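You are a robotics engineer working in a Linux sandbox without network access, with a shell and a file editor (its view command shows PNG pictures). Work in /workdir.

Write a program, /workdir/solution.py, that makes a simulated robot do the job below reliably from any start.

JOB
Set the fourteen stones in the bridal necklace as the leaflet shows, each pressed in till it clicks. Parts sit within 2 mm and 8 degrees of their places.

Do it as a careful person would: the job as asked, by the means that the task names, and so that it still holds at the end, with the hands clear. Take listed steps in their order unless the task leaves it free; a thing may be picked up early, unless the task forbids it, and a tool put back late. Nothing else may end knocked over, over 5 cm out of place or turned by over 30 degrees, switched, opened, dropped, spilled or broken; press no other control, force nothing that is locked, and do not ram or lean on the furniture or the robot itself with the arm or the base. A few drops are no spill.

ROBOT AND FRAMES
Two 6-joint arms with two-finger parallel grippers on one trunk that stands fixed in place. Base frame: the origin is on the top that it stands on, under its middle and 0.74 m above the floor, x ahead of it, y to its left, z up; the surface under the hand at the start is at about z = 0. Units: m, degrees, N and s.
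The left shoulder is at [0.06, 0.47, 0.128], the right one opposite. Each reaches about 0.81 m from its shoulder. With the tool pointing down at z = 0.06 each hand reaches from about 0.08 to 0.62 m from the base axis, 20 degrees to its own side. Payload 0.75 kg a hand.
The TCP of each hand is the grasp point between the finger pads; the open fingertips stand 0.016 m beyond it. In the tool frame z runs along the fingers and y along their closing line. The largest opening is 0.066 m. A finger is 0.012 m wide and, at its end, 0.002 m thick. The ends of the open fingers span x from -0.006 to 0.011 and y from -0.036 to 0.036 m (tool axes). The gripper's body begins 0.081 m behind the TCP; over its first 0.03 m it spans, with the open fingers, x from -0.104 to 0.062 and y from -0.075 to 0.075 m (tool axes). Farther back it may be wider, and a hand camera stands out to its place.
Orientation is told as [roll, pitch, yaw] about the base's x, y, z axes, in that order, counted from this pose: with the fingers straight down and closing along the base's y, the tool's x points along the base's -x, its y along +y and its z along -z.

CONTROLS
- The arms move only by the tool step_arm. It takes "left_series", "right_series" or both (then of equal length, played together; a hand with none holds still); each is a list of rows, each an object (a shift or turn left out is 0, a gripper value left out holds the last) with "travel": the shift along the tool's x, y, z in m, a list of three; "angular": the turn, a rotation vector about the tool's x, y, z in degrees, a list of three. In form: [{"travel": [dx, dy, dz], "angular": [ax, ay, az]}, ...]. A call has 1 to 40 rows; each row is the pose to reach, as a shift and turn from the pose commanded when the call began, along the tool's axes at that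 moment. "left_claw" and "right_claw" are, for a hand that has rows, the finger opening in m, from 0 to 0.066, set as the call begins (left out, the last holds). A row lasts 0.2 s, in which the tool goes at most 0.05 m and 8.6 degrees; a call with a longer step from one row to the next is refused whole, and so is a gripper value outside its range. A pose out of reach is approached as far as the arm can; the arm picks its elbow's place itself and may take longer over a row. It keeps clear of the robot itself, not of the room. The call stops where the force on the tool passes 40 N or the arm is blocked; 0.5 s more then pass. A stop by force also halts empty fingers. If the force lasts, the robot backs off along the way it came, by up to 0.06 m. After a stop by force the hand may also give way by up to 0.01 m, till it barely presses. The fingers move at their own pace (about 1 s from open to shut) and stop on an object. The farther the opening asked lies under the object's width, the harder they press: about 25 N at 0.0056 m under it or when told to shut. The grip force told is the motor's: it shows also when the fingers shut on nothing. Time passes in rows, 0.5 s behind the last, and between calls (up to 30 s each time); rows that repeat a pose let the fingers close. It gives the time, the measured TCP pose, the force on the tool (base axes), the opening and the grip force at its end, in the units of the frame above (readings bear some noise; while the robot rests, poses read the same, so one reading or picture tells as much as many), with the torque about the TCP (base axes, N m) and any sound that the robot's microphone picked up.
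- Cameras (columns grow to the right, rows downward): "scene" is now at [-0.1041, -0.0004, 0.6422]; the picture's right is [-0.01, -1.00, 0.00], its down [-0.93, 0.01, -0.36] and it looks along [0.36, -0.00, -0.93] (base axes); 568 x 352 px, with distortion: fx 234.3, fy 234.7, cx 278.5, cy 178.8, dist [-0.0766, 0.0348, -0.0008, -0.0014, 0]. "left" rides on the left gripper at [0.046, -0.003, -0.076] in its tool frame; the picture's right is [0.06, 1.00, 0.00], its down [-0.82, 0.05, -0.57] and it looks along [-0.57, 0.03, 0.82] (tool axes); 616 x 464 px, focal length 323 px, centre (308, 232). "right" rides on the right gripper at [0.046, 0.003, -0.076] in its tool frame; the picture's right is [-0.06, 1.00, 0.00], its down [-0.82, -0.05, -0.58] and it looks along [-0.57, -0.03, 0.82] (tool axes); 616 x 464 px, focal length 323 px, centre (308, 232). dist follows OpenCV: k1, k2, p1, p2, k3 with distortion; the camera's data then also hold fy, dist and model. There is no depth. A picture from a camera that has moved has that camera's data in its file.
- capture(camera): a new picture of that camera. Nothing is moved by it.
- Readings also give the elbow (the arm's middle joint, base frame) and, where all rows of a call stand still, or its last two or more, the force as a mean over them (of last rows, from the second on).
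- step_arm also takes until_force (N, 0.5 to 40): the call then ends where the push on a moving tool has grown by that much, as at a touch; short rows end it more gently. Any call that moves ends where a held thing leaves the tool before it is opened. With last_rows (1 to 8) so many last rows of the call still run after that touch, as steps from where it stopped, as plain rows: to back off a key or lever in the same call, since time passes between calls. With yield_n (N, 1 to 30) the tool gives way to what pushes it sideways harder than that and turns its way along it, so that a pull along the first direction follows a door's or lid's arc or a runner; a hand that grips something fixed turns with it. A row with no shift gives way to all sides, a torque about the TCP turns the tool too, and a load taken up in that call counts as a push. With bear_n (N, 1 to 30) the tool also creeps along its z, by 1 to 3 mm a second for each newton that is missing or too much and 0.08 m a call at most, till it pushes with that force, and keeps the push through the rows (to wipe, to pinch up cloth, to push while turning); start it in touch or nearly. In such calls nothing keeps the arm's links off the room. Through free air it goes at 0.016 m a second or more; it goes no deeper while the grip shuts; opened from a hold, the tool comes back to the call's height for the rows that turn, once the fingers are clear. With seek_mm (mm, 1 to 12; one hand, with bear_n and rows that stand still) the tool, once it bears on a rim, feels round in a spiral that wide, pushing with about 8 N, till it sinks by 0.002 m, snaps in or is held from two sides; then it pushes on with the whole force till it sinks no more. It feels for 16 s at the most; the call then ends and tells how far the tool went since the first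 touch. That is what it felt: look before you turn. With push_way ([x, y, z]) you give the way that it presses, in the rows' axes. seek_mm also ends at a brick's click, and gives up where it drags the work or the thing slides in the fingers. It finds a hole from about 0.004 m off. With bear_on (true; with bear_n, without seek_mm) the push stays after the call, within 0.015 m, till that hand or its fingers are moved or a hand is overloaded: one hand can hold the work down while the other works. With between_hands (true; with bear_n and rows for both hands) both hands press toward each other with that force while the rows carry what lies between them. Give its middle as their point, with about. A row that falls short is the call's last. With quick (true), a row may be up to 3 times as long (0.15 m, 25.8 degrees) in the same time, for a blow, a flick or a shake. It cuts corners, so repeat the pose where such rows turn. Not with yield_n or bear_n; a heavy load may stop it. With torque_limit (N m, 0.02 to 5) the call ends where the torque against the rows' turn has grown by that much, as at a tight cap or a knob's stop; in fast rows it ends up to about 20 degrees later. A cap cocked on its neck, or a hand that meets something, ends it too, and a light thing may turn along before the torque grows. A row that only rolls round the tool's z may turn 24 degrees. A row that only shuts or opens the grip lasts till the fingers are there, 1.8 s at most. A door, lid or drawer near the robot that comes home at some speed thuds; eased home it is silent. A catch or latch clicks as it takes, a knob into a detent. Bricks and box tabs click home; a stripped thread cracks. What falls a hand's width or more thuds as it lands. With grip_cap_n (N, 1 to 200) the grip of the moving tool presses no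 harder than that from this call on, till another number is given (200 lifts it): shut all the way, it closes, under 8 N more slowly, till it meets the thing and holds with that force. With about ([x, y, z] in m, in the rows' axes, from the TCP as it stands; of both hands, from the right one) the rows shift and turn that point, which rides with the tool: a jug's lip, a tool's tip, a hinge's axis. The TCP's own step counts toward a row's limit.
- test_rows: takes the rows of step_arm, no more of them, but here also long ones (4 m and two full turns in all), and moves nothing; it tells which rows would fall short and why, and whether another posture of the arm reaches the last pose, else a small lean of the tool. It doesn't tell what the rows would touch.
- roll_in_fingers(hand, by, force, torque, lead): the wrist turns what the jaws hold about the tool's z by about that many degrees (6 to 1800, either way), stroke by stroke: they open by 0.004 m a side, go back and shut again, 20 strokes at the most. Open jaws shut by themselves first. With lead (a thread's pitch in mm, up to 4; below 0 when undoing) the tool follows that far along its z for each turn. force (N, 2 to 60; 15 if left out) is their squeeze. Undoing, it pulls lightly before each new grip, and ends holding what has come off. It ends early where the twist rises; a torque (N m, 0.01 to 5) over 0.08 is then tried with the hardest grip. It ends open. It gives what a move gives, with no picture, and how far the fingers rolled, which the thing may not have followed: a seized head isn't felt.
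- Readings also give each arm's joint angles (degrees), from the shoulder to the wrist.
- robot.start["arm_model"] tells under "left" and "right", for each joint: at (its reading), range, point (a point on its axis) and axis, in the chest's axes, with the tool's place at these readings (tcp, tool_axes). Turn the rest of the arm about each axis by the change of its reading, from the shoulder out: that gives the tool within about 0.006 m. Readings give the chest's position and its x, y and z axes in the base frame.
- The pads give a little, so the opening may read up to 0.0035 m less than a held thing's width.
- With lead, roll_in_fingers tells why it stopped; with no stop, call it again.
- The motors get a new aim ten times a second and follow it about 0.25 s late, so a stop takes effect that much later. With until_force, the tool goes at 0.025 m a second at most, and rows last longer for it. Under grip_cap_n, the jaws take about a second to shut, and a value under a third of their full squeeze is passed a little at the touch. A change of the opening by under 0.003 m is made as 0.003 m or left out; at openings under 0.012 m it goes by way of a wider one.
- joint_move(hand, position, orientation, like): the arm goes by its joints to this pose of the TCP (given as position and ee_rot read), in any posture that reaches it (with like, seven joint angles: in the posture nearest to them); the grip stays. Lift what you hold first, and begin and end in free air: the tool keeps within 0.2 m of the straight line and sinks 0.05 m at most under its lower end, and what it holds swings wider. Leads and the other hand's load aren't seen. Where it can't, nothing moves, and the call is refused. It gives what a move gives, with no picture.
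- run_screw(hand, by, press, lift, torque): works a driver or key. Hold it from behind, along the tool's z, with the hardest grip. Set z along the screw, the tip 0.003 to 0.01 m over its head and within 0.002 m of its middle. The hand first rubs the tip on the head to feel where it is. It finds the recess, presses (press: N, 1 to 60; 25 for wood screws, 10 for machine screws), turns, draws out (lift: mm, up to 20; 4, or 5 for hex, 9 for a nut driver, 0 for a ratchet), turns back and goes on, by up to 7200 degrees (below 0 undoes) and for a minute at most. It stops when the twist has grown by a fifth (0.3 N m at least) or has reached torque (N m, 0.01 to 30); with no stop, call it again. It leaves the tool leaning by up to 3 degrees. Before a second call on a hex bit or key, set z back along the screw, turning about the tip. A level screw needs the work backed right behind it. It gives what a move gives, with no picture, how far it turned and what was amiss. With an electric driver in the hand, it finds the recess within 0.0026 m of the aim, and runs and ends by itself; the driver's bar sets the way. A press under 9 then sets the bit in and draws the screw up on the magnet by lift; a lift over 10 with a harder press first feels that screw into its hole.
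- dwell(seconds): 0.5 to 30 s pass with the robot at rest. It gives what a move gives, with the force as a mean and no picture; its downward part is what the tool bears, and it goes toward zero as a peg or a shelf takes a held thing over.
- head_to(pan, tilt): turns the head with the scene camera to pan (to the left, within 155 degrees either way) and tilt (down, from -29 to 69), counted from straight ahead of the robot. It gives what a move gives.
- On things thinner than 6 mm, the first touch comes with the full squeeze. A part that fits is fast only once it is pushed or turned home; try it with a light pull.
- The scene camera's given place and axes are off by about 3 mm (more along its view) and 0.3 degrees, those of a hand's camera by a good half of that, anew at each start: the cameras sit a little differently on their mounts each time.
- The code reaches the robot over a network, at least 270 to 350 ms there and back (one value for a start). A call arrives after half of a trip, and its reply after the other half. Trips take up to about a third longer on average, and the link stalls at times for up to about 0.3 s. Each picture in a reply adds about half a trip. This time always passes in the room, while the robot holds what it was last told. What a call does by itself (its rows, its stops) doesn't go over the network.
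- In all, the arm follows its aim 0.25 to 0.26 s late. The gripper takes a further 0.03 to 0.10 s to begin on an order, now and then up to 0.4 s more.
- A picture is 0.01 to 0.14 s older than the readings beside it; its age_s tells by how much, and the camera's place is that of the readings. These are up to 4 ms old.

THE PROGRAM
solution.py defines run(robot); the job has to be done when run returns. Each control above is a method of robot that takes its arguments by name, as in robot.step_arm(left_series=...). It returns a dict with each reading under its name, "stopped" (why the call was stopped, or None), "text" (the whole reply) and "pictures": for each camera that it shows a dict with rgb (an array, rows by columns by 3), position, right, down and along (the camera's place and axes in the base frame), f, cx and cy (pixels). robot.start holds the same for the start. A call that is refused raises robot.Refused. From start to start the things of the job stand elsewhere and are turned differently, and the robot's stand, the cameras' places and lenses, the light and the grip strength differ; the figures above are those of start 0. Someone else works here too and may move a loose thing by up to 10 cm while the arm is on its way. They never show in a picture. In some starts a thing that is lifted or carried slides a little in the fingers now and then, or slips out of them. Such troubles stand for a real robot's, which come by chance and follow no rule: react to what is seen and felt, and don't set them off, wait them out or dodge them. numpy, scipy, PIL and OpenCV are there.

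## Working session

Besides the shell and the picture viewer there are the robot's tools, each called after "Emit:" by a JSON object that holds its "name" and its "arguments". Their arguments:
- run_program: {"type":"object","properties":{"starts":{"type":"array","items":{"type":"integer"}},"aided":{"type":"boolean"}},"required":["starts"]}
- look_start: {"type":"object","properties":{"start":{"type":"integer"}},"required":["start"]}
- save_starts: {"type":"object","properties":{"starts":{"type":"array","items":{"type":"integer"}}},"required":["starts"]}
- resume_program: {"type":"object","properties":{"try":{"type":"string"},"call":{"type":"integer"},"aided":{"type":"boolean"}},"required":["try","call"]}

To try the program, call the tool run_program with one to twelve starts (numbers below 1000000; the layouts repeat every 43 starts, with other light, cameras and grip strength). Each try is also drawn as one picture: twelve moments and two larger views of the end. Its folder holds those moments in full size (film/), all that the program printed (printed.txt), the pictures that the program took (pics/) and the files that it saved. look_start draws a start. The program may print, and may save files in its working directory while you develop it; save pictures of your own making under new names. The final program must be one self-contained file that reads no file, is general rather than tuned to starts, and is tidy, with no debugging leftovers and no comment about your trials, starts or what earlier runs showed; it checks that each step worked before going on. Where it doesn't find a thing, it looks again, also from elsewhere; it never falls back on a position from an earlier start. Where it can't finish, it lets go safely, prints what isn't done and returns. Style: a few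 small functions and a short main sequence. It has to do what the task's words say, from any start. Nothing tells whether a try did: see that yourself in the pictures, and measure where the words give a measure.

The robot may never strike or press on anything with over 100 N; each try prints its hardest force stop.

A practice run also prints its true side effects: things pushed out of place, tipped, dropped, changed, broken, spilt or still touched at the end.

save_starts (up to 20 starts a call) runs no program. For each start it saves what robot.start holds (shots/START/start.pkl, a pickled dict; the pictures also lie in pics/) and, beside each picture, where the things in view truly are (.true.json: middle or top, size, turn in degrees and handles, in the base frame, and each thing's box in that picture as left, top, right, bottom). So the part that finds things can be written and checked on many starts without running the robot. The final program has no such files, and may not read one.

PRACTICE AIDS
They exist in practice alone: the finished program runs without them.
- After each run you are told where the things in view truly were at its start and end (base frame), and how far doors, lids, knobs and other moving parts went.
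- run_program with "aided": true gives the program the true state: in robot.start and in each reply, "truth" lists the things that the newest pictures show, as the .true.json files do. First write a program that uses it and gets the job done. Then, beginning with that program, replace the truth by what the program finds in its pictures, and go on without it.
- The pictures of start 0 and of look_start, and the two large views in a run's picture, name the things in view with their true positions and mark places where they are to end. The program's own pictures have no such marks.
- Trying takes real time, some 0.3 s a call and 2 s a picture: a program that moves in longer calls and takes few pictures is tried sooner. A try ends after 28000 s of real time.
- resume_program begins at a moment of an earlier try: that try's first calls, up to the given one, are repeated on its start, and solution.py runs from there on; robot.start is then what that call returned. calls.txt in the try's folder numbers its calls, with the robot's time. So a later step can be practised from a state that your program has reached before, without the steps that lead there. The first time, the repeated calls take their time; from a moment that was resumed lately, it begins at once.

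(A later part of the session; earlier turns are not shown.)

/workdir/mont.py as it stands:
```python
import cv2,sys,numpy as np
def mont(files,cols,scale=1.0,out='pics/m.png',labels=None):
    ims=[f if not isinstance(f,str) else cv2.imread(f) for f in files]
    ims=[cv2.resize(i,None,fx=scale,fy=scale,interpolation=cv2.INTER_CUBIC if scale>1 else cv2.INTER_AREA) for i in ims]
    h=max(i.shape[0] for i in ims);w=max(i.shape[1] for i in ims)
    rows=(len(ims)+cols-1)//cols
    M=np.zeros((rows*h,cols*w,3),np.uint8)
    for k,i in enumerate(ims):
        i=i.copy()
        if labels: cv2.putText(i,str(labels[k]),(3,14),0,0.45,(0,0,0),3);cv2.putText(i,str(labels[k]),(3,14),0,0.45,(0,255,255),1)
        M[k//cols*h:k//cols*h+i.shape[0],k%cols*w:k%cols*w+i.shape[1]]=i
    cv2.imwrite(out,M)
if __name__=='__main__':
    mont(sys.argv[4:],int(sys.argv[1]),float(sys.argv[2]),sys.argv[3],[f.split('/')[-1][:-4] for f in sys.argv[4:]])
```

Emit:
{"name": "run_program", "arguments": {"starts": [0], "aided": true}}

```text
start 0: the program ran to its end; ended at 218 s after 189 calls; force stops 2, the hardest at 40 N; side effects: none; picture: runs/006_start0/film.png
truly, at the start (base frame, m): green square stone middle [0.083, -0.333, 0.006], turned 137.0 degrees; blue square stone middle [0.353, 0.232, 0.012], turned -170.0 degrees; blue square stone middle [0.151, 0.378, 0.006], turned 114.0 degrees; white pearl stone middle [0.216, -0.288, 0.006], turned 180.0 degrees; white pearl stone middle [0.417, -0.175, 0.006], turned -2.0 degrees; white pearl stone middle [0.205, 0.375, 0.006], turned 145.0 degrees; white pearl stone middle [0.115, 0.055, 0.006], turned -139.0 degrees; pink round stone middle [0.251, -0.156, 0.006], turned 133.0 degrees; pink round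 stone middle [0.06, -0.1, 0.006], turned 158.0 degrees; red oval stone middle [0.108, -0.09, 0.006], turned -63.0 degrees; red oval stone middle [0.338, 0.165, 0.007], turned 18.0 degrees; red oval stone middle [0.325, -0.124, 0.006], turned 47.0 degrees; red oval stone middle [0.07, 0.236, 0.006], turned -120.0 degrees; green pear stone middle [0.263, -0.372, 0.01], turned 79.0 degrees; bridal necklace middle [0.273, 0.02, 0.015], turned -90.0 degrees; leaflet middle [0.541, -0.016, 0.133], turned -89.0 degrees
truly, at the end (base frame, m): green square stone middle [0.083, -0.333, 0.006], turned 137.0 degrees; blue square stone middle [0.353, 0.232, 0.012], turned -170.0 degrees; blue square stone middle [0.151, 0.378, 0.006], turned 114.0 degrees; white pearl stone middle [0.216, -0.288, 0.006], turned 180.0 degrees; white pearl stone middle [0.205, 0.375, 0.006], turned 145.0 degrees; white pearl stone middle [0.115, 0.055, 0.006], turned -139.0 degrees; pink round stone middle [0.251, -0.156, 0.006], turned 133.0 degrees; pink round stone middle [0.06, -0.1, 0.006], turned 158.0 degrees; red oval stone middle [0.108, -0.09, 0.006], turned -63.0 degrees; red oval stone middle [0.338, 0.165, 0.007], turned 18.0 degrees; red oval stone middle [0.07, 0.236, 0.006], turned -120.0 degrees; green pear stone middle [0.263, -0.372, 0.01], turned 79.0 degrees; bridal necklace middle [0.273, 0.02, 0.015], turned -90.0 degrees; bead mat middle [0.281, 0.258, 0.003], turned -91.0 degrees; leaflet middle [0.541, -0.016, 0.133], turned -89.0 degrees; bead mat middle [0.319, -0.279, 0.003], turned -83.0 degrees
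.1, 24.7, -1.2] [3.3, -4.9, 5.1] 186.3
[0, 1, 0] [-1.2  0.7 -0.1] [0.3093 0.0419 0.0714] [-1.1, 24.6, -1.1] [1.2, -6.8, 6.0] 187.4
[0, 1, 0] [-0.4  0.3  0. ] [0.3089 0.0422 0.0714] [-1.2, 24.6, -1.1] [1.7, -7.4, 5.7] 188.6
[0, 1, 0] [-1.1  0.3  0. ] [0.3078 0.0425 0.0714] [-1.2, 24.6, -1.1] [2.2, -6.4, 5.0] 189.8
[0, 1, 0] [-0.3  0.2  0. ] [0.3075 0.0427 0.0714] [-1.2, 24.6, -1.1] [1.3, -6.5, 5.3] 190.9
[0, 1, 0] [-0.8  0.7  0. ] [0.3067 0.0434 0.0714] [-1.2, 24.5, -1.1] [2.8, -7.8, 5.9] 192.0
[0, -1, 0] [-0.1  0.1  0. ] [0.3066 0.0435 0.0714] [-1.2, 24.5, -1.1] [1.4, -5.3, 4.2] 193.2
[0, -1, 0] [-0.1  0.1  0.1] [0.3065 0.0436 0.0715] [-1.2, 24.6, -1.1] [-3.1, -2.9, 3.1] 194.3
[0, -1, 0] [-0.1  0.1  0. ] [0.3064 0.0437 0.0715] [-1.1, 24.6, -1.1] [-3.4, -0.3, 1.3] 195.4
[0, -1, 0] [0.1 0.5 0.2] [0.3065 0.0442 0.0717] [-0.9, 24.7, -1.2] [-6.0, 4.6, -0.1] 196.4
[0, -1, 0] [0.  0.1 0. ] [0.3065 0.0443 0.0717] [-0.9, 24.7, -1.2] [-5.3, 4.9, 2.3] 197.6
[0, -1, 0] [ 0.8 -0.5  0.3] [0.3073 0.0438 0.072 ] [-0.9, 24.6, -1.2] [-5.2, 5.8, 0.4] 198.6
[0, -1, 0] [0.2 0.  0.1] [0.3075 0.0438 0.0721] [-0.8, 24.6, -1.2] [-6.3, 4.6, -0.3] 199.8
[0, -1, 0] [ 0.3 -0.1  0. ] [0.3078 0.0437 0.0721] [-0.8, 24.6, -1.2] [-5.1, 6.4, 0.3] 201.0
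[0, 0, 1] [ 0.3 -0.2 -0.3] [0.3081 0.0435 0.0718] [-0.8, 24.6, -1.3] [-5.3, 5.5, 1.1] 202.1
[0, 0, 1] [0. 0. 0.] [0.3081 0.0435 0.0718] [-0.8, 24.6, -1.3] [-6.0, 5.4, 0.6] 203.2
[0, 0, 1] [0. 0. 0.] [0.3081 0.0435 0.0718] [-0.8, 24.6, -1.3] [-5.6, 5.1, 0.3] 204.3
[0, 0, 1] [0. 0. 0.] [0.3081 0.0435 0.0718] [-0.8, 24.6, -1.3] [-4.3, 4.4, 0.5] 205.4
[0, 0, 1] [0. 0. 0.] [0.3081 0.0435 0.0718] [-0.8, 24.6, -1.3] [-5.6, 5.0, -0.2] 206.5
[0, 0, 1] [0. 0. 0.] [0.3081 0.0435 0.0718] [-0.8, 24.6, -1.3] [-5.3, 5.1, -0.6] 207.7
[0, 0, -1] [ 0.1 -0.1  0. ] [0.3082 0.0434 0.0718] [-0.8, 24.6, -1.3] [-6.8, 5.5, 0.5] 208.8
[0, 0, -1] [0. 0. 0.] [0.3082 0.0434 0.0718] [-0.8, 24.6, -1.3] [-5.2, 5.2, 2.1] 209.9
[0, 0, -1] [ 0.1 -0.1  0. ] [0.3083 0.0433 0.0718] [-0.8, 24.6, -1.3] [-4.3, 5.1, 3.7] 211.0
[0, 0, -1] [ 0.3 -0.3  0.1] [0.3086 0.043  0.0719] [-0.9, 24.5, -1.3] [-2.8, 3.6, 5.1] 212.1
[0, 0, -1] [ 0.1 -0.1  0. ] [0.3087 0.0429 0.0719] [-1.0, 24.5, -1.3] [-4.8, 5.4, 5.3] 213.3
[0, 0, -1] [ 0.3 -0.6 -0.3] [0.309  0.0423 0.0716] [-1.1, 24.3, -1.2] [-2.8, 2.6, 6.9] 214.4
[0, 0, -1] [ 0.4 -0.3 -0.1] [0.3094 0.042  0.0715] [-1.2, 24.3, -1.2] [-2.8, 2.9, 7.3] 215.6
[0, 0, -1] [ 0.  -0.1  0. ] [0.3094 0.0419 0.0715] [-1.3, 24.2, -1.2] [-4.0, 4.5, 6.6] 216.7
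```

```bash
cd /workdir; ls runs; cat runs/006*/printed.txt
```

```text
002_start1
005_start0
006_start0
right steps
[0, 0, 0] [-0.1  0.   0. ] [0.2436 0.0215 0.0903] [1.5, 0.2, -114.6] [1.1, 1.1, 0.1] 65.3
[0, 0, 0] [0. 0. 0.] [0.2436 0.0215 0.0903] [1.5, 0.2, -114.6] [0.1, 2.4, -0.8] 66.3
[1, 0, 0] [0. 0. 0.] [0.2436 0.0215 0.0903] [1.5, 0.2, -114.6] [-0.8, 0.2, -0.4] 67.5
[1, 0, 0] [0. 0. 0.] [0.2436 0.0215 0.0903] [1.5, 0.2, -114.6] [0.0, -0.5, 0.2] 68.6
[1, 0, 0] [ 0.4  0.2 -0.1] [0.244  0.0217 0.0902] [1.5, 0.3, -114.6] [1.2, 3.0, 0.3] 69.8
[1, 0, 0] [ 0.7  0.7 -0.4] [0.2447 0.0224 0.0898] [1.6, 0.5, -114.5] [0.0, 0.7, -0.6] 71.0
[1, 0, 0] [0. 0. 0.] [0.2447 0.0224 0.0898] [1.6, 0.5, -114.5] [0.6, 1.1, -0.2] 72.1
[1, 0, 0] [0. 0. 0.] [0.2447 0.0224 0.0898] [1.6, 0.5, -114.5] [0.2, 0.5, -0.7] 73.2
[-1, 0, 0] [0. 0. 0.] [0.2447 0.0224 0.0898] [1.6, 0.5, -114.5] [0.6, 1.9, -0.4] 74.5
[-1, 0, 0] [0. 0. 0.] [0.2447 0.0224 0.0898] [1.6, 0.5, -114.5] [0.3, 2.8, 0.2] 75.6
[-1, 0, 0] [0. 0. 0.] [0.2447 0.0224 0.0898] [1.6, 0.5, -114.5] [1.2, 3.0, -1.2] 76.8
[-1, 0, 0] [-0.1 -0.1  0. ] [0.2446 0.0223 0.0898] [1.6, 0.5, -114.5] [0.0, 1.9, 0.2] 78.0
[-1, 0, 0] [-0.2 -0.2  0. ] [0.2444 0.0221 0.0898] [1.6, 0.4, -114.5] [1.2, 4.1, 0.3] 79.1
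[-1, 0, 0] [0.  0.1 0. ] [0.2444 0.0222 0.0898] [1.6, 0.4, -114.5] [1.6, 3.0, 0.9] 80.3
[-1, 0, 0] [-2.   0.4 -0.3] [0.2424 0.0226 0.0895] [1.6, 0.4, -114.2] [2.0, 3.6, -0.4] 81.4
[-1, 0, 0] [-1.6 -0.1 -0.7] [0.2408 0.0225 0.0888] [1.6, 0.2, -114.1] [1.9, 5.0, 0.4] 82.5
[0, 1, 0] [0. 0. 0.] [0.2408 0.0225 0.0888] [1.6, 0.2, -114.1] [1.8, 3.8, 1.3] 83.7
[0, 1, 0] [-0.2 -0.5  0. ] [0.2406 0.022  0.0888] [1.7, 0.1, -114.1] [-1.7, -1.7, -0.4] 84.8
[0, 1, 0] [-0.1  0.2  0.4] [0.2405 0.0222 0.0892] [1.7, 0.1, -114.1] [-1.2, -2.8, -1.3] 85.9
[0, 1, 0] [0.  1.1 2.5] [0.2405 0.0233 0.0917] [1.6, 0.3, -114.0] [-1.2, -4.5, -1.1] 87.1
[0, 1, 0] [-0.1  1.5  2.1] [0.2404 0.0248 0.0938] [1.6, 0.6, -114.0] [-2.0, -4.6, -0.9] 88.3
[0, 1, 0] [-0.1  1.5  1.2] [0.2403 0.0263 0.095 ] [1.6, 0.7, -114.0] [-1.8, -4.1, -0.7] 89.4
[0, -1, 0] [0.1 0.1 0.1] [0.2404 0.0264 0.0951] [1.6, 0.7, -114.0] [-0.4, -0.7, 0.2] 90.5
[0, -1, 0] [ 0.1  0.4 -0.2] [0.2405 0.0268 0.0949] [1.6, 0.8, -114.0] [1.8, 2.3, 0.8] 91.6
[0, -1, 0] [-0.6 -1.6 -3.4] [0.2399 0.0252 0.0915] [1.6, 0.5, -114.0] [2.0, 3.4, 0.8] 92.8
[0, -1, 0] [ 0.1 -0.3 -1.1] [0.24   0.0249 0.0904] [1.6, 0.4, -114.0] [0.9, 4.2, 0.7] 93.8
[0, -1, 0] [-0.7 -1.4 -3.2] [0.2393 0.0235 0.0872] [1.7, 0.1, -114.0] [2.2, 5.4, 0.0] 95.0
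[0, -1, 0] [-0.3 -0.8 -1.3] [0.239  0.0227 0.0859] [1.7, 0.0, -114.0] [2.2, 5.7, 0.0] 96.2
[0, -1, 0] [-0.3 -0.6 -0.6] [0.2387 0.0221 0.0853] [1.7, -0.2, -114.0] [2.3, 6.4, -0.2] 97.3
[0, -1, 0] [-0.3 -1.   0.3] [0.2384 0.0211 0.0856] [1.7, -0.2, -114.0] [2.7, 5.5, -0.4] 98.6
[0, 0, 1] [-0.2 -0.4  0.4] [0.2382 0.0207 0.086 ] [1.7, -0.2, -114.0] [2.7, 6.2, 0.1] 99.7
[0, 0, 1] [-0.2 -0.3 -0.1] [0.238  0.0204 0.0859] [1.7, -0.3, -114.0] [1.5, 3.1, -1.4] 100.8
[0, 0, 1] [0. 0. 0.] [0.238  0.0204 0.0859] [1.7, -0.3, -114.0] [1.9, 3.1, -1.5] 101.9
[0, 0, 1] [ 0.  -0.5  0.3] [0.238  0.0199 0.0862] [1.7, -0.4, -114.0] [0.7, 3.1, -1.0] 103.2
[0, 0, 1] [ 0.  -0.7 -0.1] [0.238  0.0192 0.0861] [1.7, -0.6, -114.0] [0.4, 2.1, -1.4] 104.3
[0, 0, 1] [-0.2 -0.3  1.3] [0.2378 0.0189 0.0874] [1.7, -0.6, -114.0] [0.5, 1.8, -1.5] 105.6
[0, 0, -1] [-0.2 -0.4  0. ] [0.2376 0.0185 0.0874] [1.7, -0.7, -114.0] [0.1, -0.1, -1.4] 106.8
[0, 0, -1] [0.1 0.1 0. ] [0.2377 0.0186 0.0874] [1.7, -0.7, -114.0] [1.2, 2.6, -0.8] 108.0
[0, 0, -1] [ 0.2  1.2 -0.3] [0.2379 0.0198 0.0871] [1.7, -0.4, -114.0] [2.3, 3.4, -0.3] 109.1
[0, 0, -1] [0.2 0.5 0. ] [0.2381 0.0203 0.0871] [1.7, -0.2, -114.0] [1.3, 4.1, 0.1] 110.2
[0, 0, -1] [0. 0. 0.] [0.2381 0.0203 0.0871] [1.7, -0.2, -114.0] [1.4, 5.0, 0.3] 111.3
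[0, 0, -1] [0.2 0.  0.1] [0.2383 0.0203 0.0872] [1.7, -0.2, -114.0] [1.2, 2.6, -0.2] 112.5
[0, 0, -1] [-0.1  0.5 -0.7] [0.2382 0.0208 0.0865] [1.7, 0.0, -114.0] [2.6, 5.1, -0.4] 113.6
[0, 0, -1] [0.1 0.2 0. ] [0.2383 0.021  0.0865] [1.7, 0.0, -114.0] [1.3, 3.7, 0.5] 114.8
left steps
[0, 0, 0] [0. 0. 0.] [0.3091 0.0408 0.0712] [-1.5, 24.7, -1.1] [2.7, -3.9, 5.8] 168.2
[0, 0, 0] [-0.1  0.   0. ] [0.309  0.0408 0.0712] [-1.5, 24.7, -1.1] [2.0, -4.8, 7.2] 169.4
[1, 0, 0] [0.1 0.  0. ] [0.3091 0.0408 0.0712] [-1.5, 24.7, -1.1] [-0.6, -2.2, 5.6] 170.5
[1, 0, 0] [-0.4  0.5  0.1] [0.3087 0.0413 0.0713] [-1.3, 24.8, -1.1] [-3.4, 0.3, 3.5] 171.8
[1, 0, 0] [-0.1  0.4  0.5] [0.3086 0.0417 0.0718] [-1.2, 24.8, -1.1] [-5.3, 2.3, 1.3] 173.0
[1, 0, 0] [0.5 0.3 0.2] [0.3091 0.042  0.072 ] [-0.9, 24.8, -1.2] [-6.0, 6.1, 0.7] 174.1
[1, 0, 0] [ 0.1  0.1 -0.2] [0.3092 0.0421 0.0718] [-0.8, 24.8, -1.2] [-7.8, 4.7, 1.0] 175.2
[1, 0, 0] [ 0.5 -0.3  0. ] [0.3097 0.0418 0.0718] [-0.8, 24.8, -1.2] [-6.4, 5.2, 1.9] 176.3
[-1, 0, 0] [0.1 0.  0.1] [0.3098 0.0418 0.0719] [-0.8, 24.8, -1.2] [-5.8, 4.1, 0.9] 177.4
[-1, 0, 0] [0. 0. 0.] [0.3098 0.0418 0.0719] [-0.8, 24.8, -1.2] [-4.0, 2.7, 2.8] 178.5
[-1, 0, 0] [ 0.1 -0.1 -0.1] [0.3099 0.0417 0.0718] [-0.8, 24.8, -1.2] [-1.7, 1.2, 6.3] 179.6
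[-1, 0, 0] [ 0.2 -0.2  0. ] [0.3101 0.0415 0.0718] [-0.9, 24.8, -1.2] [-0.1, -0.1, 5.9] 180.8
[-1, 0, 0] [ 0.   0.  -0.1] [0.3101 0.0415 0.0717] [-0.9, 24.8, -1.2] [-0.4, -0.5, 3.4] 181.9
[-1, 0, 0] [ 0.1 -0.1  0. ] [0.3102 0.0414 0.0717] [-0.9, 24.7, -1.2] [1.0, -3.1, 6.3] 183.1
[-1, 0, 0] [0. 0. 0.] [0.3102 0.0414 0.0717] [-0.9, 24.7, -1.2] [2.6, -2.4, 5.8] 184.2
[-1, 0, 0] [0. 0. 0.] [0.3102 0.0414 0.0717] [-0.9, 24.7, -1.2] [2.3, -2.0, 5.8] 185.3
[0, 1, 0] [ 0.3 -0.2 -0.2] [0.3105 0.0412 0.0715] [-1.1, 24.7, -1.2] [3.3, -4.9, 5.1] 186.3
[0, 1, 0] [-1.2  0.7 -0.1] [0.3093 0.0419 0.0714] [-1.1, 24.6, -1.1] [1.2, -6.8, 6.0] 187.4
[0, 1, 0] [-0.4  0.3  0. ] [0.3089 0.0422 0.0714] [-1.2, 24.6, -1.1] [1.7, -7.4, 5.7] 188.6
[0, 1, 0] [-1.1  0.3  0. ] [0.3078 0.0425 0.0714] [-1.2, 24.6, -1.1] [2.2, -6.4, 5.0] 189.8
[0, 1, 0] [-0.3  0.2  0. ] [0.3075 0.0427 0.0714] [-1.2, 24.6, -1.1] [1.3, -6.5, 5.3] 190.9
[0, 1, 0] [-0.8  0.7  0. ] [0.3067 0.0434 0.0714] [-1.2, 24.5, -1.1] [2.8, -7.8, 5.9] 192.0
[0, -1, 0] [-0.1  0.1  0. ] [0.3066 0.0435 0.0714] [-1.2, 24.5, -1.1] [1.4, -5.3, 4.2] 193.2
[0, -1, 0] [-0.1  0.1  0.1] [0.3065 0.0436 0.0715] [-1.2, 24.6, -1.1] [-3.1, -2.9, 3.1] 194.3
[0, -1, 0] [-0.1  0.1  0. ] [0.3064 0.0437 0.0715] [-1.1, 24.6, -1.1] [-3.4, -0.3, 1.3] 195.4
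[0, -1, 0] [0.1 0.5 0.2] [0.3065 0.0442 0.0717] [-0.9, 24.7, -1.2] [-6.0, 4.6, -0.1] 196.4
[0, -1, 0] [0.  0.1 0. ] [0.3065 0.0443 0.0717] [-0.9, 24.7, -1.2] [-5.3, 4.9, 2.3] 197.6
[0, -1, 0] [ 0.8 -0.5  0.3] [0.3073 0.0438 0.072 ] [-0.9, 24.6, -1.2] [-5.2, 5.8, 0.4] 198.6
[0, -1, 0] [0.2 0.  0.1] [0.3075 0.0438 0.0721] [-0.8, 24.6, -1.2] [-6.3, 4.6, -0.3] 199.8
[0, -1, 0] [ 0.3 -0.1  0. ] [0.3078 0.0437 0.0721] [-0.8, 24.6, -1.2] [-5.1, 6.4, 0.3] 201.0
[0, 0, 1] [ 0.3 -0.2 -0.3] [0.3081 0.0435 0.0718] [-0.8, 24.6, -1.3] [-5.3, 5.5, 1.1] 202.1
[0, 0, 1] [0. 0. 0.] [0.3081 0.0435 0.0718] [-0.8, 24.6, -1.3] [-6.0, 5.4, 0.6] 203.2
[0, 0, 1] [0. 0. 0.] [0.3081 0.0435 0.0718] [-0.8, 24.6, -1.3] [-5.6, 5.1, 0.3] 204.3
[0, 0, 1] [0. 0. 0.] [0.3081 0.0435 0.0718] [-0.8, 24.6, -1.3] [-4.3, 4.4, 0.5] 205.4
[0, 0, 1] [0. 0. 0.] [0.3081 0.0435 0.0718] [-0.8, 24.6, -1.3] [-5.6, 5.0, -0.2] 206.5
[0, 0, 1] [0. 0. 0.] [0.3081 0.0435 0.0718] [-0.8, 24.6, -1.3] [-5.3, 5.1, -0.6] 207.7
[0, 0, -1] [ 0.1 -0.1  0. ] [0.3082 0.0434 0.0718] [-0.8, 24.6, -1.3] [-6.8, 5.5, 0.5] 208.8
[0, 0, -1] [0. 0. 0.] [0.3082 0.0434 0.0718] [-0.8, 24.6, -1.3] [-5.2, 5.2, 2.1] 209.9
[0, 0, -1] [ 0.1 -0.1  0. ] [0.3083 0.0433 0.0718] [-0.8, 24.6, -1.3] [-4.3, 5.1, 3.7] 211.0
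[0, 0, -1] [ 0.3 -0.3  0.1] [0.3086 0.043  0.0719] [-0.9, 24.5, -1.3] [-2.8, 3.6, 5.1] 212.1
[0, 0, -1] [ 0.1 -0.1  0. ] [0.3087 0.0429 0.0719] [-1.0, 24.5, -1.3] [-4.8, 5.4, 5.3] 213.3
[0, 0, -1] [ 0.3 -0.6 -0.3] [0.309  0.0423 0.0716] [-1.1, 24.3, -1.2] [-2.8, 2.6, 6.9] 214.4
[0, 0, -1] [ 0.4 -0.3 -0.1] [0.3094 0.042  0.0715] [-1.2, 24.3, -1.2] [-2.8, 2.9, 7.3] 215.6
[0, 0, -1] [ 0.  -0.1  0. ] [0.3094 0.0419 0.0715] [-1.3, 24.2, -1.2] [-4.0, 4.5, 6.6] 216.7
```

```bash
cd /workdir; cat > show.py <<'E'
import pickle,glob,sys
for f in sorted(glob.glob(sys.argv[1]+'/*.pkl')):
    r=pickle.load(open(f,'rb'));s=f.split('_')[-1][:-4];q=r['read']
    print(f.split('/')[-1],q['time'],q[s+'_position'],q[s+'_ee_rot'],q[s+'_joint angles'],q[s+'_ft_force'],q['stopped'])
E
python3 show.py runs/006_start0; grep -v "step_arm$" runs/006_start0/calls.txt | grep -v capture$
```

```text
000_right.pkl 8.2 [0.2416, 0.0209, 0.1302] [-0.2, 30.1, -0.2] [60.2, 49.8, 0.0, 35.0, 27.4, 109.2, 66.2] [-3.9, -6.6, -1.4] None
001_right.pkl 11.5 [0.2199, 0.02, 0.0994] [-0.1, 33.1, -0.1] [61.2, 47.0, 0.0, 47.2, 29.3, 101.6, 63.2] [2.0, 4.6, -0.4] None
002_right.pkl 14.8 [0.2488, 0.0229, 0.0802] [0.4, 32.8, 0.7] [58.9, 53.0, 0.0, 39.5, 28.6, 104.0, 61.3] [-4.8, -6.3, -0.3] None
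003_right.pkl 18.1 [0.2006, 0.0183, 0.0588] [-0.2, 33.1, 0.0] [62.9, 45.9, 0.0, 57.1, 29.1, 93.2, 60.3] [1.9, 2.5, -1.1] None
004_right.pkl 21.3 [0.2332, 0.0578, 0.071] [1.3, 32.5, 1.1] [61.9, 67.4, 0.0, 12.9, 31.3, 112.4, 70.1] [-0.9, -0.9, 0.9] None
005_right.pkl 25.1 [0.2601, -0.0404, 0.0596] [0.0, 33.0, -0.3] [54.2, 41.1, 0.0, 66.1, 26.4, 93.2, 51.2] [4.3, 4.3, -0.5] None
006_right.pkl 28.3 [0.3095, 0.0058, 0.078] [0.9, 32.4, 1.0] [53.1, 65.5, 0.0, 15.2, 29.0, 116.7, 61.5] [-0.9, -1.6, 0.7] None
007_right.pkl 32.3 [0.2242, 0.0193, 0.0982] [-0.3, -0.4, -0.2] [71.6, 34.7, 0.0, 63.5, -0.4, 81.9, 71.8] [0.6, 5.1, -0.5] None
008_right.pkl 36.4 [0.2493, 0.0189, 0.0999] [0.2, 9.9, 45.1] [67.3, 45.5, 0.0, 44.3, 4.0, 99.3, 22.6] [-3.8, -6.2, -1.0] None
009_right.pkl 40.6 [0.2499, 0.0202, 0.1007] [-0.1, 0.1, 90.2] [68.9, 36.9, 0.0, 59.3, -0.1, 83.9, -21.4] [3.2, 5.0, 0.4] None
010_right.pkl 45.3 [0.2492, 0.0204, 0.0903] [-0.3, -0.1, 150.2] [68.9, 36.9, 0.0, 61.2, 0.1, 81.6, -81.4] [2.2, 5.1, 1.0] None
011_right.pkl 50.6 [0.2498, 0.0194, 0.0897] [0.2, 0.0, -116.1] [68.9, 36.9, 0.0, 61.3, -0.2, 81.8, -175.1] [1.4, 3.1, -0.6] None
012_right.pkl 53.5 [0.2488, 0.0194, 0.0898] [0.4, 0.1, -115.9] [69.0, 36.9, 0.0, 61.3, -0.4, 81.7, -175.1] [0.9, 2.0, 0.6] None
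013_right.pkl 56.4 [0.2463, 0.0197, 0.0903] [0.7, -0.2, -115.3] [69.4, 36.9, 0.0, 61.2, -0.7, 82.1, -175.2] [-1.0, -4.2, -0.4] None
014_right.pkl 59.2 [0.2454, 0.0215, 0.0905] [1.1, 0.2, -114.9] [69.8, 36.9, 0.0, 61.3, -1.1, 81.7, -175.2] [0.3, 1.2, -0.8] None
015_right.pkl 62.1 [0.2438, 0.0218, 0.0903] [1.5, 0.3, -114.6] [70.1, 36.9, 0.0, 61.3, -1.5, 81.7, -175.2] [0.1, 1.0, -0.2] None
016_left.pkl 119.7 [0.2507, 0.1287, 0.1515] [0.6, 20.1, 0.4] [52.9, 15.3, 0.0, 86.8, 15.7, 90.8, 51.5] [-1.5, 7.1, -0.6] None
017_left.pkl 122.6 [0.2507, 0.1286, 0.1515] [0.6, 20.1, 0.4] [52.9, 15.3, 0.0, 86.7, 15.7, 90.8, 51.5] [-1.7, 7.2, -1.4] None
018_left.pkl 125.4 [0.2512, 0.128, 0.151] [0.6, 20.2, 0.4] [52.9, 15.5, 0.0, 86.6, 15.7, 90.8, 51.6] [-1.3, 7.3, 0.1] None
019_left.pkl 128.2 [0.2512, 0.128, 0.151] [0.6, 20.2, 0.4] [52.9, 15.5, 0.0, 86.6, 15.7, 90.8, 51.6] [-1.0, 6.5, -0.6] None
020_left.pkl 132.3 [0.2728, 0.0813, 0.0857] [-3.8, 31.3, -1.1] [50.0, 31.7, 0.0, 77.0, 25.8, 90.2, 45.7] [3.3, 4.5, 17.0] None
021_left.pkl 135.7 [0.2975, 0.0639, 0.0752] [-1.0, 32.0, 1.9] [49.3, 39.4, 0.0, 65.6, 25.2, 95.1, 49.2] [1.8, -1.4, 1.1] None
022_left.pkl 138.7 [0.3329, 0.043, 0.0751] [0.6, 32.6, 0.6] [48.3, 52.2, 0.0, 41.9, 24.8, 107.5, 51.7] [-9.9, 23.9, 2.7] None
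023_left.pkl 141.7 [0.3329, 0.043, 0.0751] [0.6, 32.6, 0.6] [48.3, 52.2, 0.0, 41.9, 24.8, 107.5, 51.7] [-8.7, 22.3, 2.9] None
024_left.pkl 144.4 [0.3329, 0.043, 0.0751] [0.6, 32.6, 0.6] [48.3, 52.2, 0.0, 41.9, 24.8, 107.5, 51.7] [-8.7, 23.4, 2.4] None
025_left.pkl 147.2 [0.3329, 0.043, 0.0751] [0.6, 32.6, 0.6] [48.3, 52.2, 0.0, 41.9, 24.8, 107.5, 51.7] [-9.3, 22.9, 2.2] None
026_left.pkl 150.1 [0.3331, 0.043, 0.0751] [0.7, 32.7, 0.5] [48.3, 52.5, 0.0, 41.4, 24.8, 107.8, 51.7] [-2.9, 17.7, 1.6] None
027_left.pkl 152.9 [0.3331, 0.043, 0.0751] [0.7, 32.7, 0.5] [48.3, 52.5, 0.0, 41.4, 24.8, 107.8, 51.7] [-4.1, 16.8, 2.1] None
028_left.pkl 156.5 [0.3194, 0.0302, 0.075] [-0.5, 32.7, -1.5] [50.2, 52.6, 0.0, 41.3, 25.6, 107.0, 51.8] [-7.0, 9.6, 1.2] None
029_left.pkl 159.5 [0.3091, 0.0408, 0.0712] [-1.5, 24.7, -1.1] [52.0, 42.2, 0.0, 58.8, 20.0, 93.7, 49.9] [2.2, -5.2, 6.2] None
030_left.pkl 162.4 [0.3091, 0.0408, 0.0712] [-1.5, 24.7, -1.1] [52.0, 42.2, 0.0, 58.8, 20.0, 93.7, 49.9] [2.6, -4.7, 6.6] None
031_left.pkl 165.3 [0.3091, 0.0408, 0.0712] [-1.5, 24.7, -1.1] [52.0, 42.2, 0.0, 58.8, 20.0, 93.7, 49.9] [1.8, -4.8, 5.8] None
```

View /workdir/runs/006_start0/film.png

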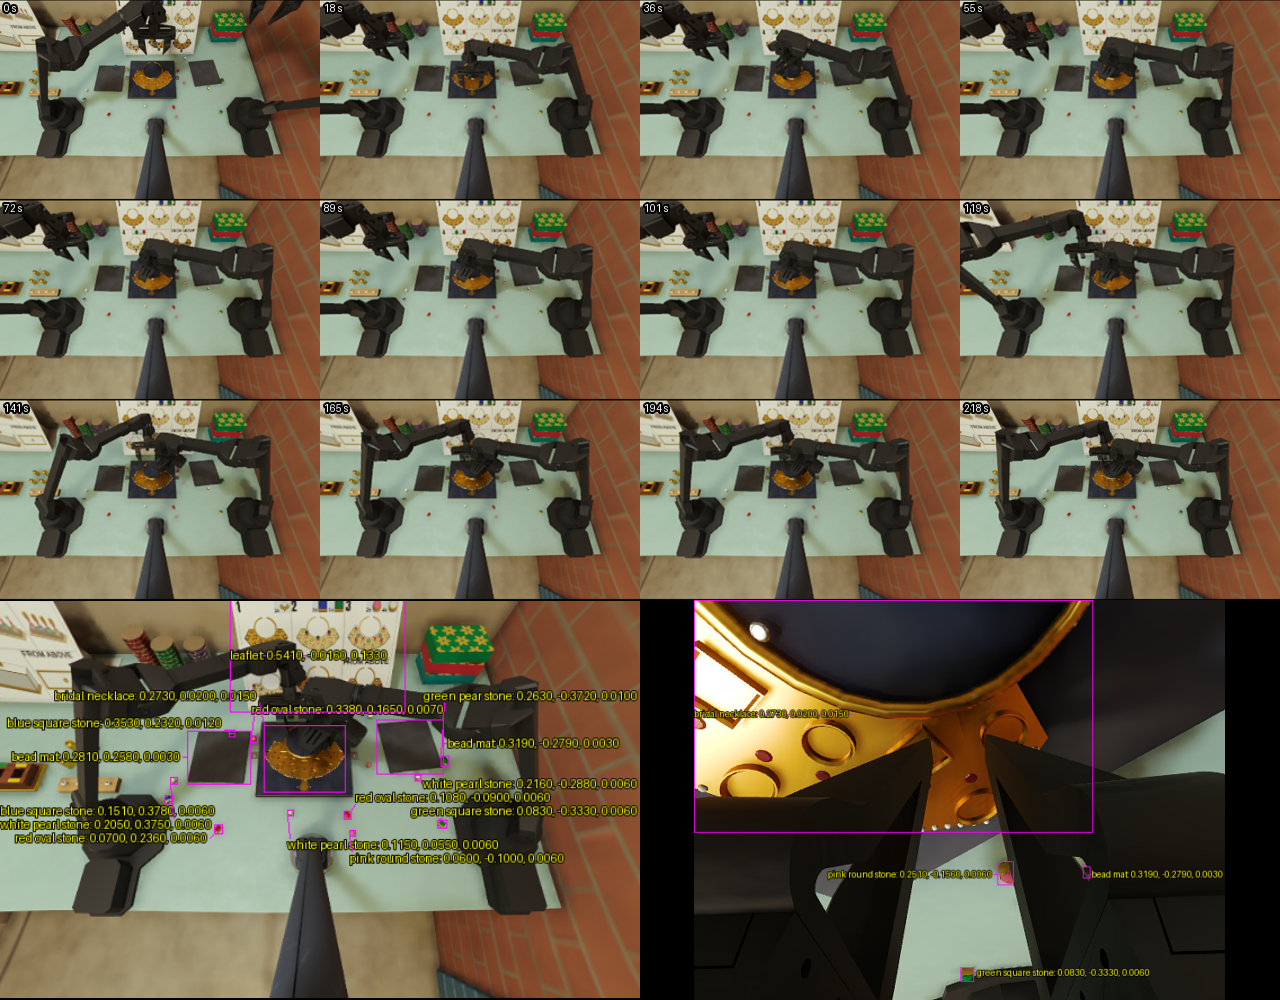

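```bash
cd /workdir; cat > util.py <<'E'
import pickle,glob,cv2,numpy as np
from mont import mont
def load(d):
    out=[]
    for f in sorted(glob.glob(d+'/*.pkl')):
        r=pickle.load(open(f,'rb'))
        if 'pictures' in r and r['pictures']:
            s=list(r['pictures'])[0]; p=r['pictures'][s]; p['side']=s; p['r']=r; p['name']=f.split('/')[-1][:-4]; out.append(p)
    return out
def bgr(p): return np.ascontiguousarray(p['rgb'][...,::-1])
E
python3 -c "
from util import *
P=load('runs/006_start0')[:12]
mont([bgr(p) for p in P],3,1,'pics/m.png',[p['name'] for p in P])
print(P[0].keys())
"
```

```text
dict_keys(['position', 'right', 'down', 'along', 'f', 'cx', 'cy', 'age_s', 'rgb', 'side', 'r', 'name'])
```

View /workdir/pics/m.png

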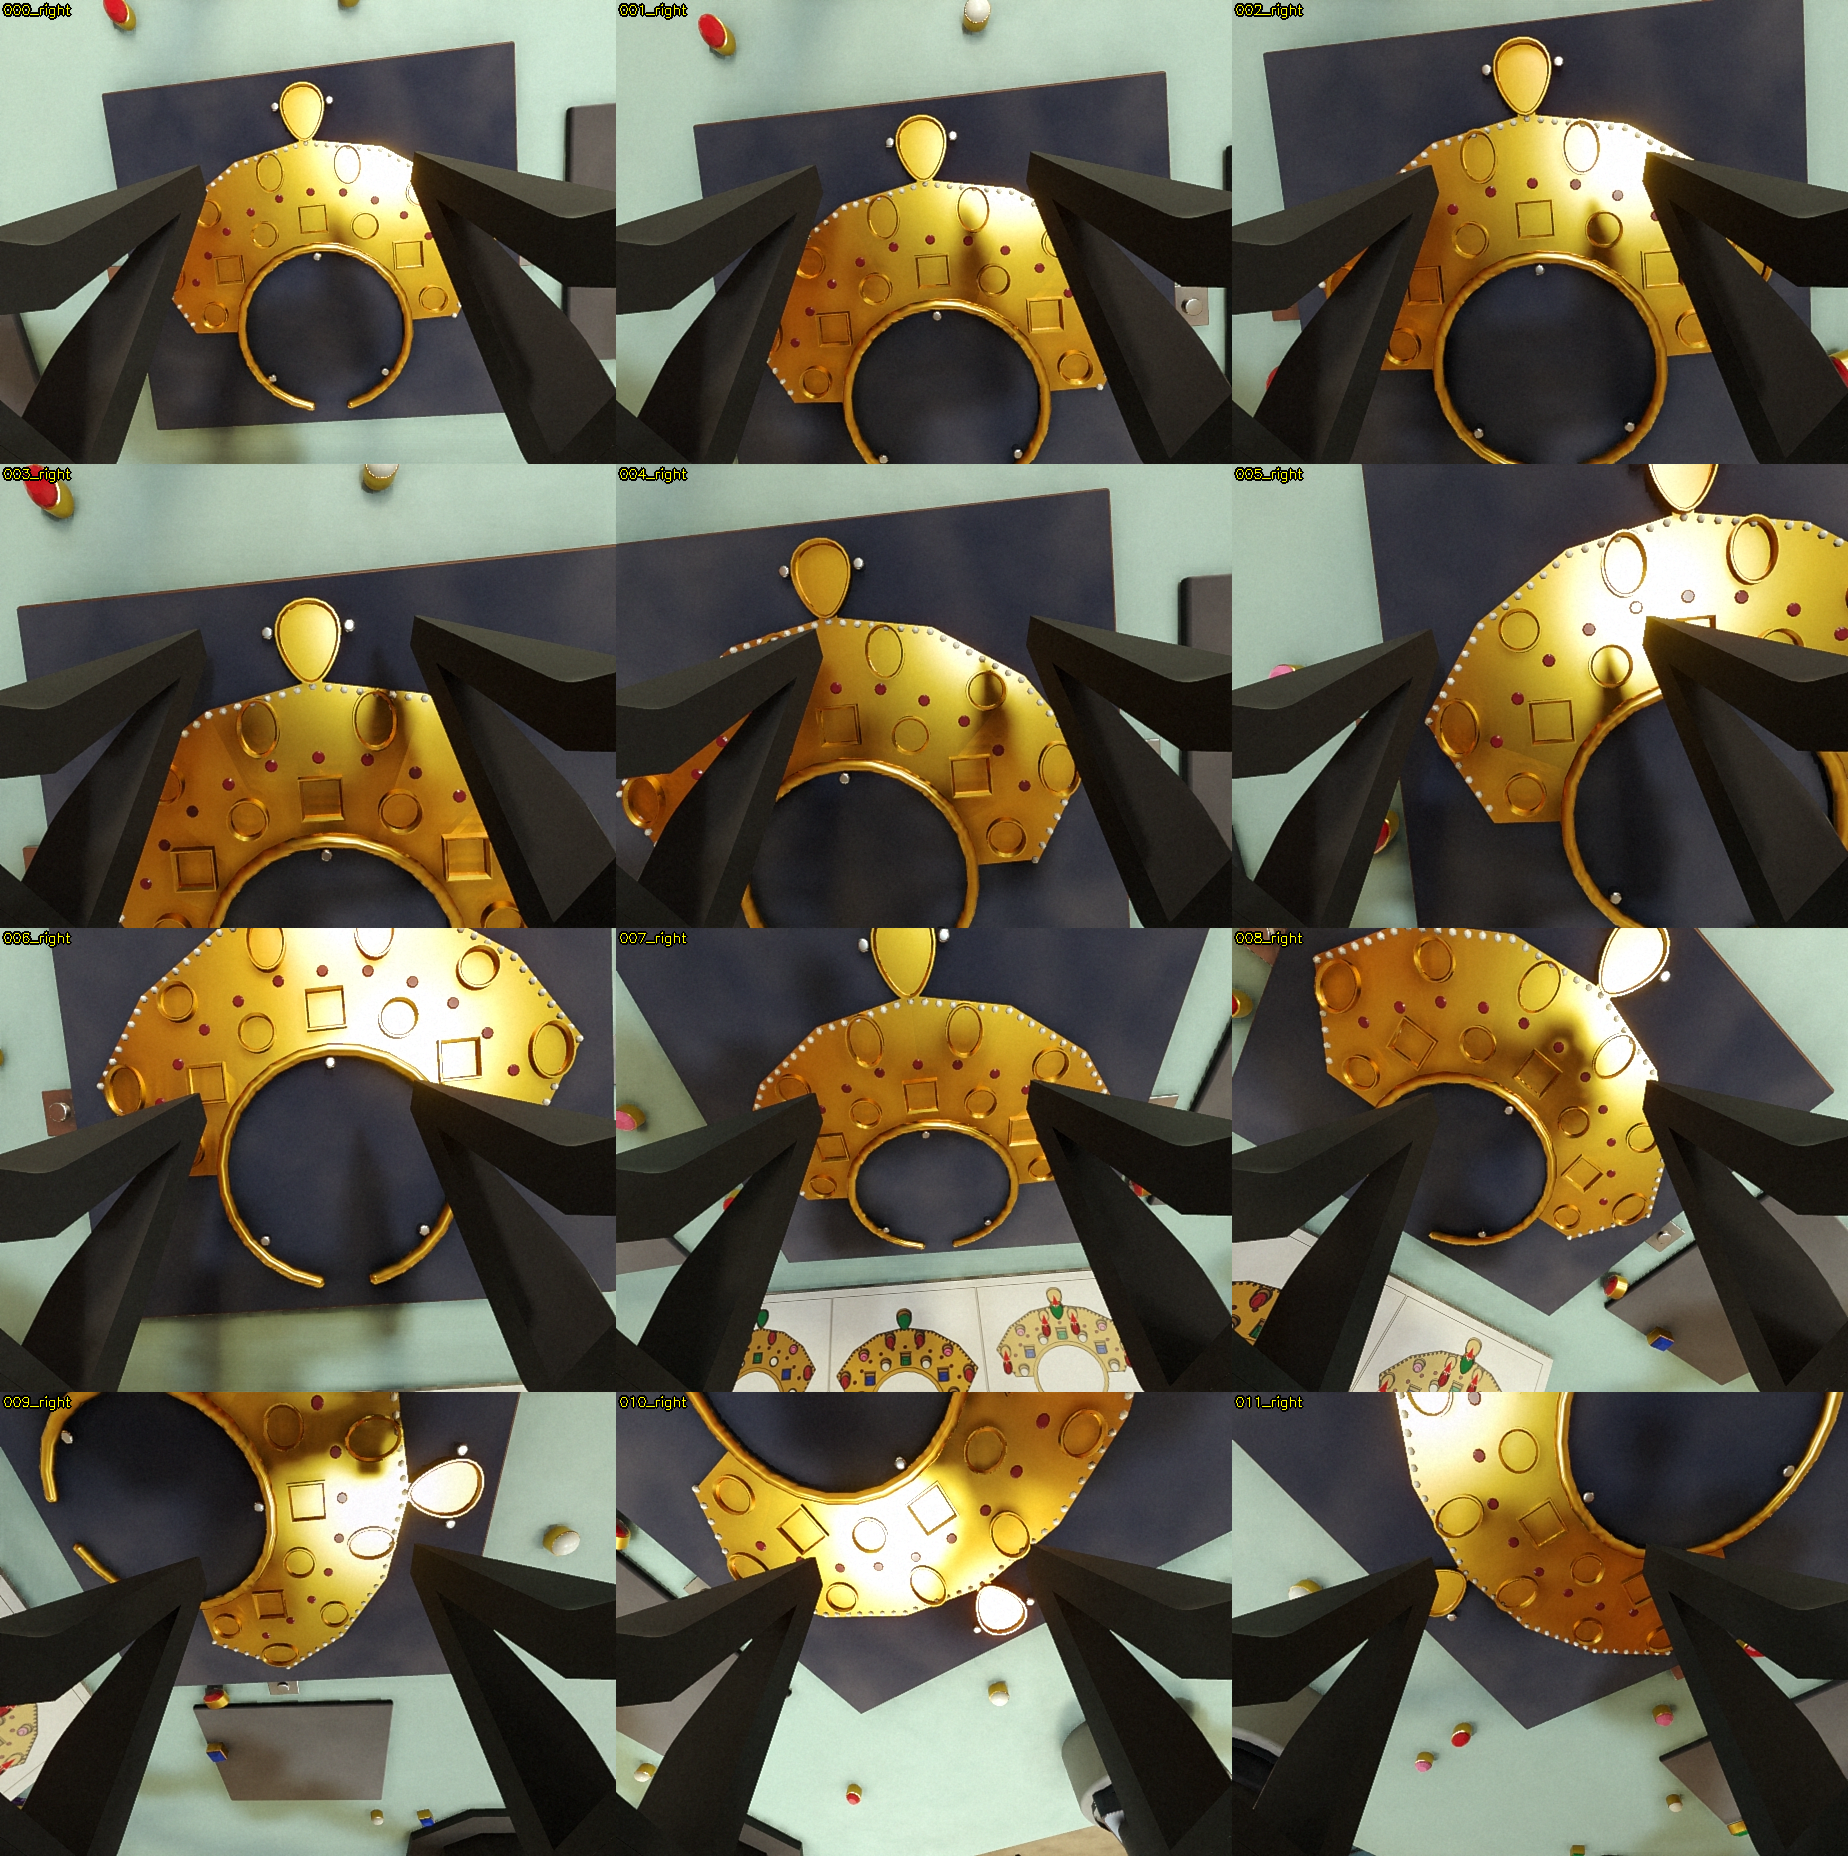

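```bash
cd /workdir; cat >> util.py <<'E'
def camT(p):
    T=np.eye(4);T[:3,:3]=np.array([p['right'],p['down'],p['along']]).T
    u,_,v=np.linalg.svd(T[:3,:3]);T[:3,:3]=u@v;T[:3,3]=p['position'];return T
def proj(p,T,X):
    c=(np.asarray(X)-T[:3,3])@T[:3,:3]
    return np.stack([p['cx']+p['f']*c[...,0]/c[...,2],p['cy']+p['f']*c[...,1]/c[...,2]],-1)
def back(p,T,uv,z):
    uv=np.asarray(uv,float)
    d=np.stack([(uv[...,0]-p['cx'])/p['f'],(uv[...,1]-p['cy'])/p['f'],np.ones(uv.shape[:-1])],-1)@T[:3,:3].T
    return T[:3,3]+d*((z-T[2,3])/d[...,2])[...,None]
def rect(p,T,c,z,half=0.125,res=0.0003):
    g=np.arange(-half,half,res);X,Y=np.meshgrid(g,g,indexing='ij')
    uv=proj(p,T,np.stack([c[0]+X,c[1]+Y,np.full_like(X,z)],-1)).astype(np.float32)
    return cv2.remap(bgr(p),uv[...,0],uv[...,1],cv2.INTER_CUBIC)
E
python3 -c "
from util import *
P=load('runs/006_start0')[:12]+load('runs/005_start0')[1:4]
I=[rect(P[i],camT(P[i]),[.273,.02],.015) for i in (0,7,13,14)]
mont(I,2,1,'pics/m.png')
"
```

```text
(no output)
```

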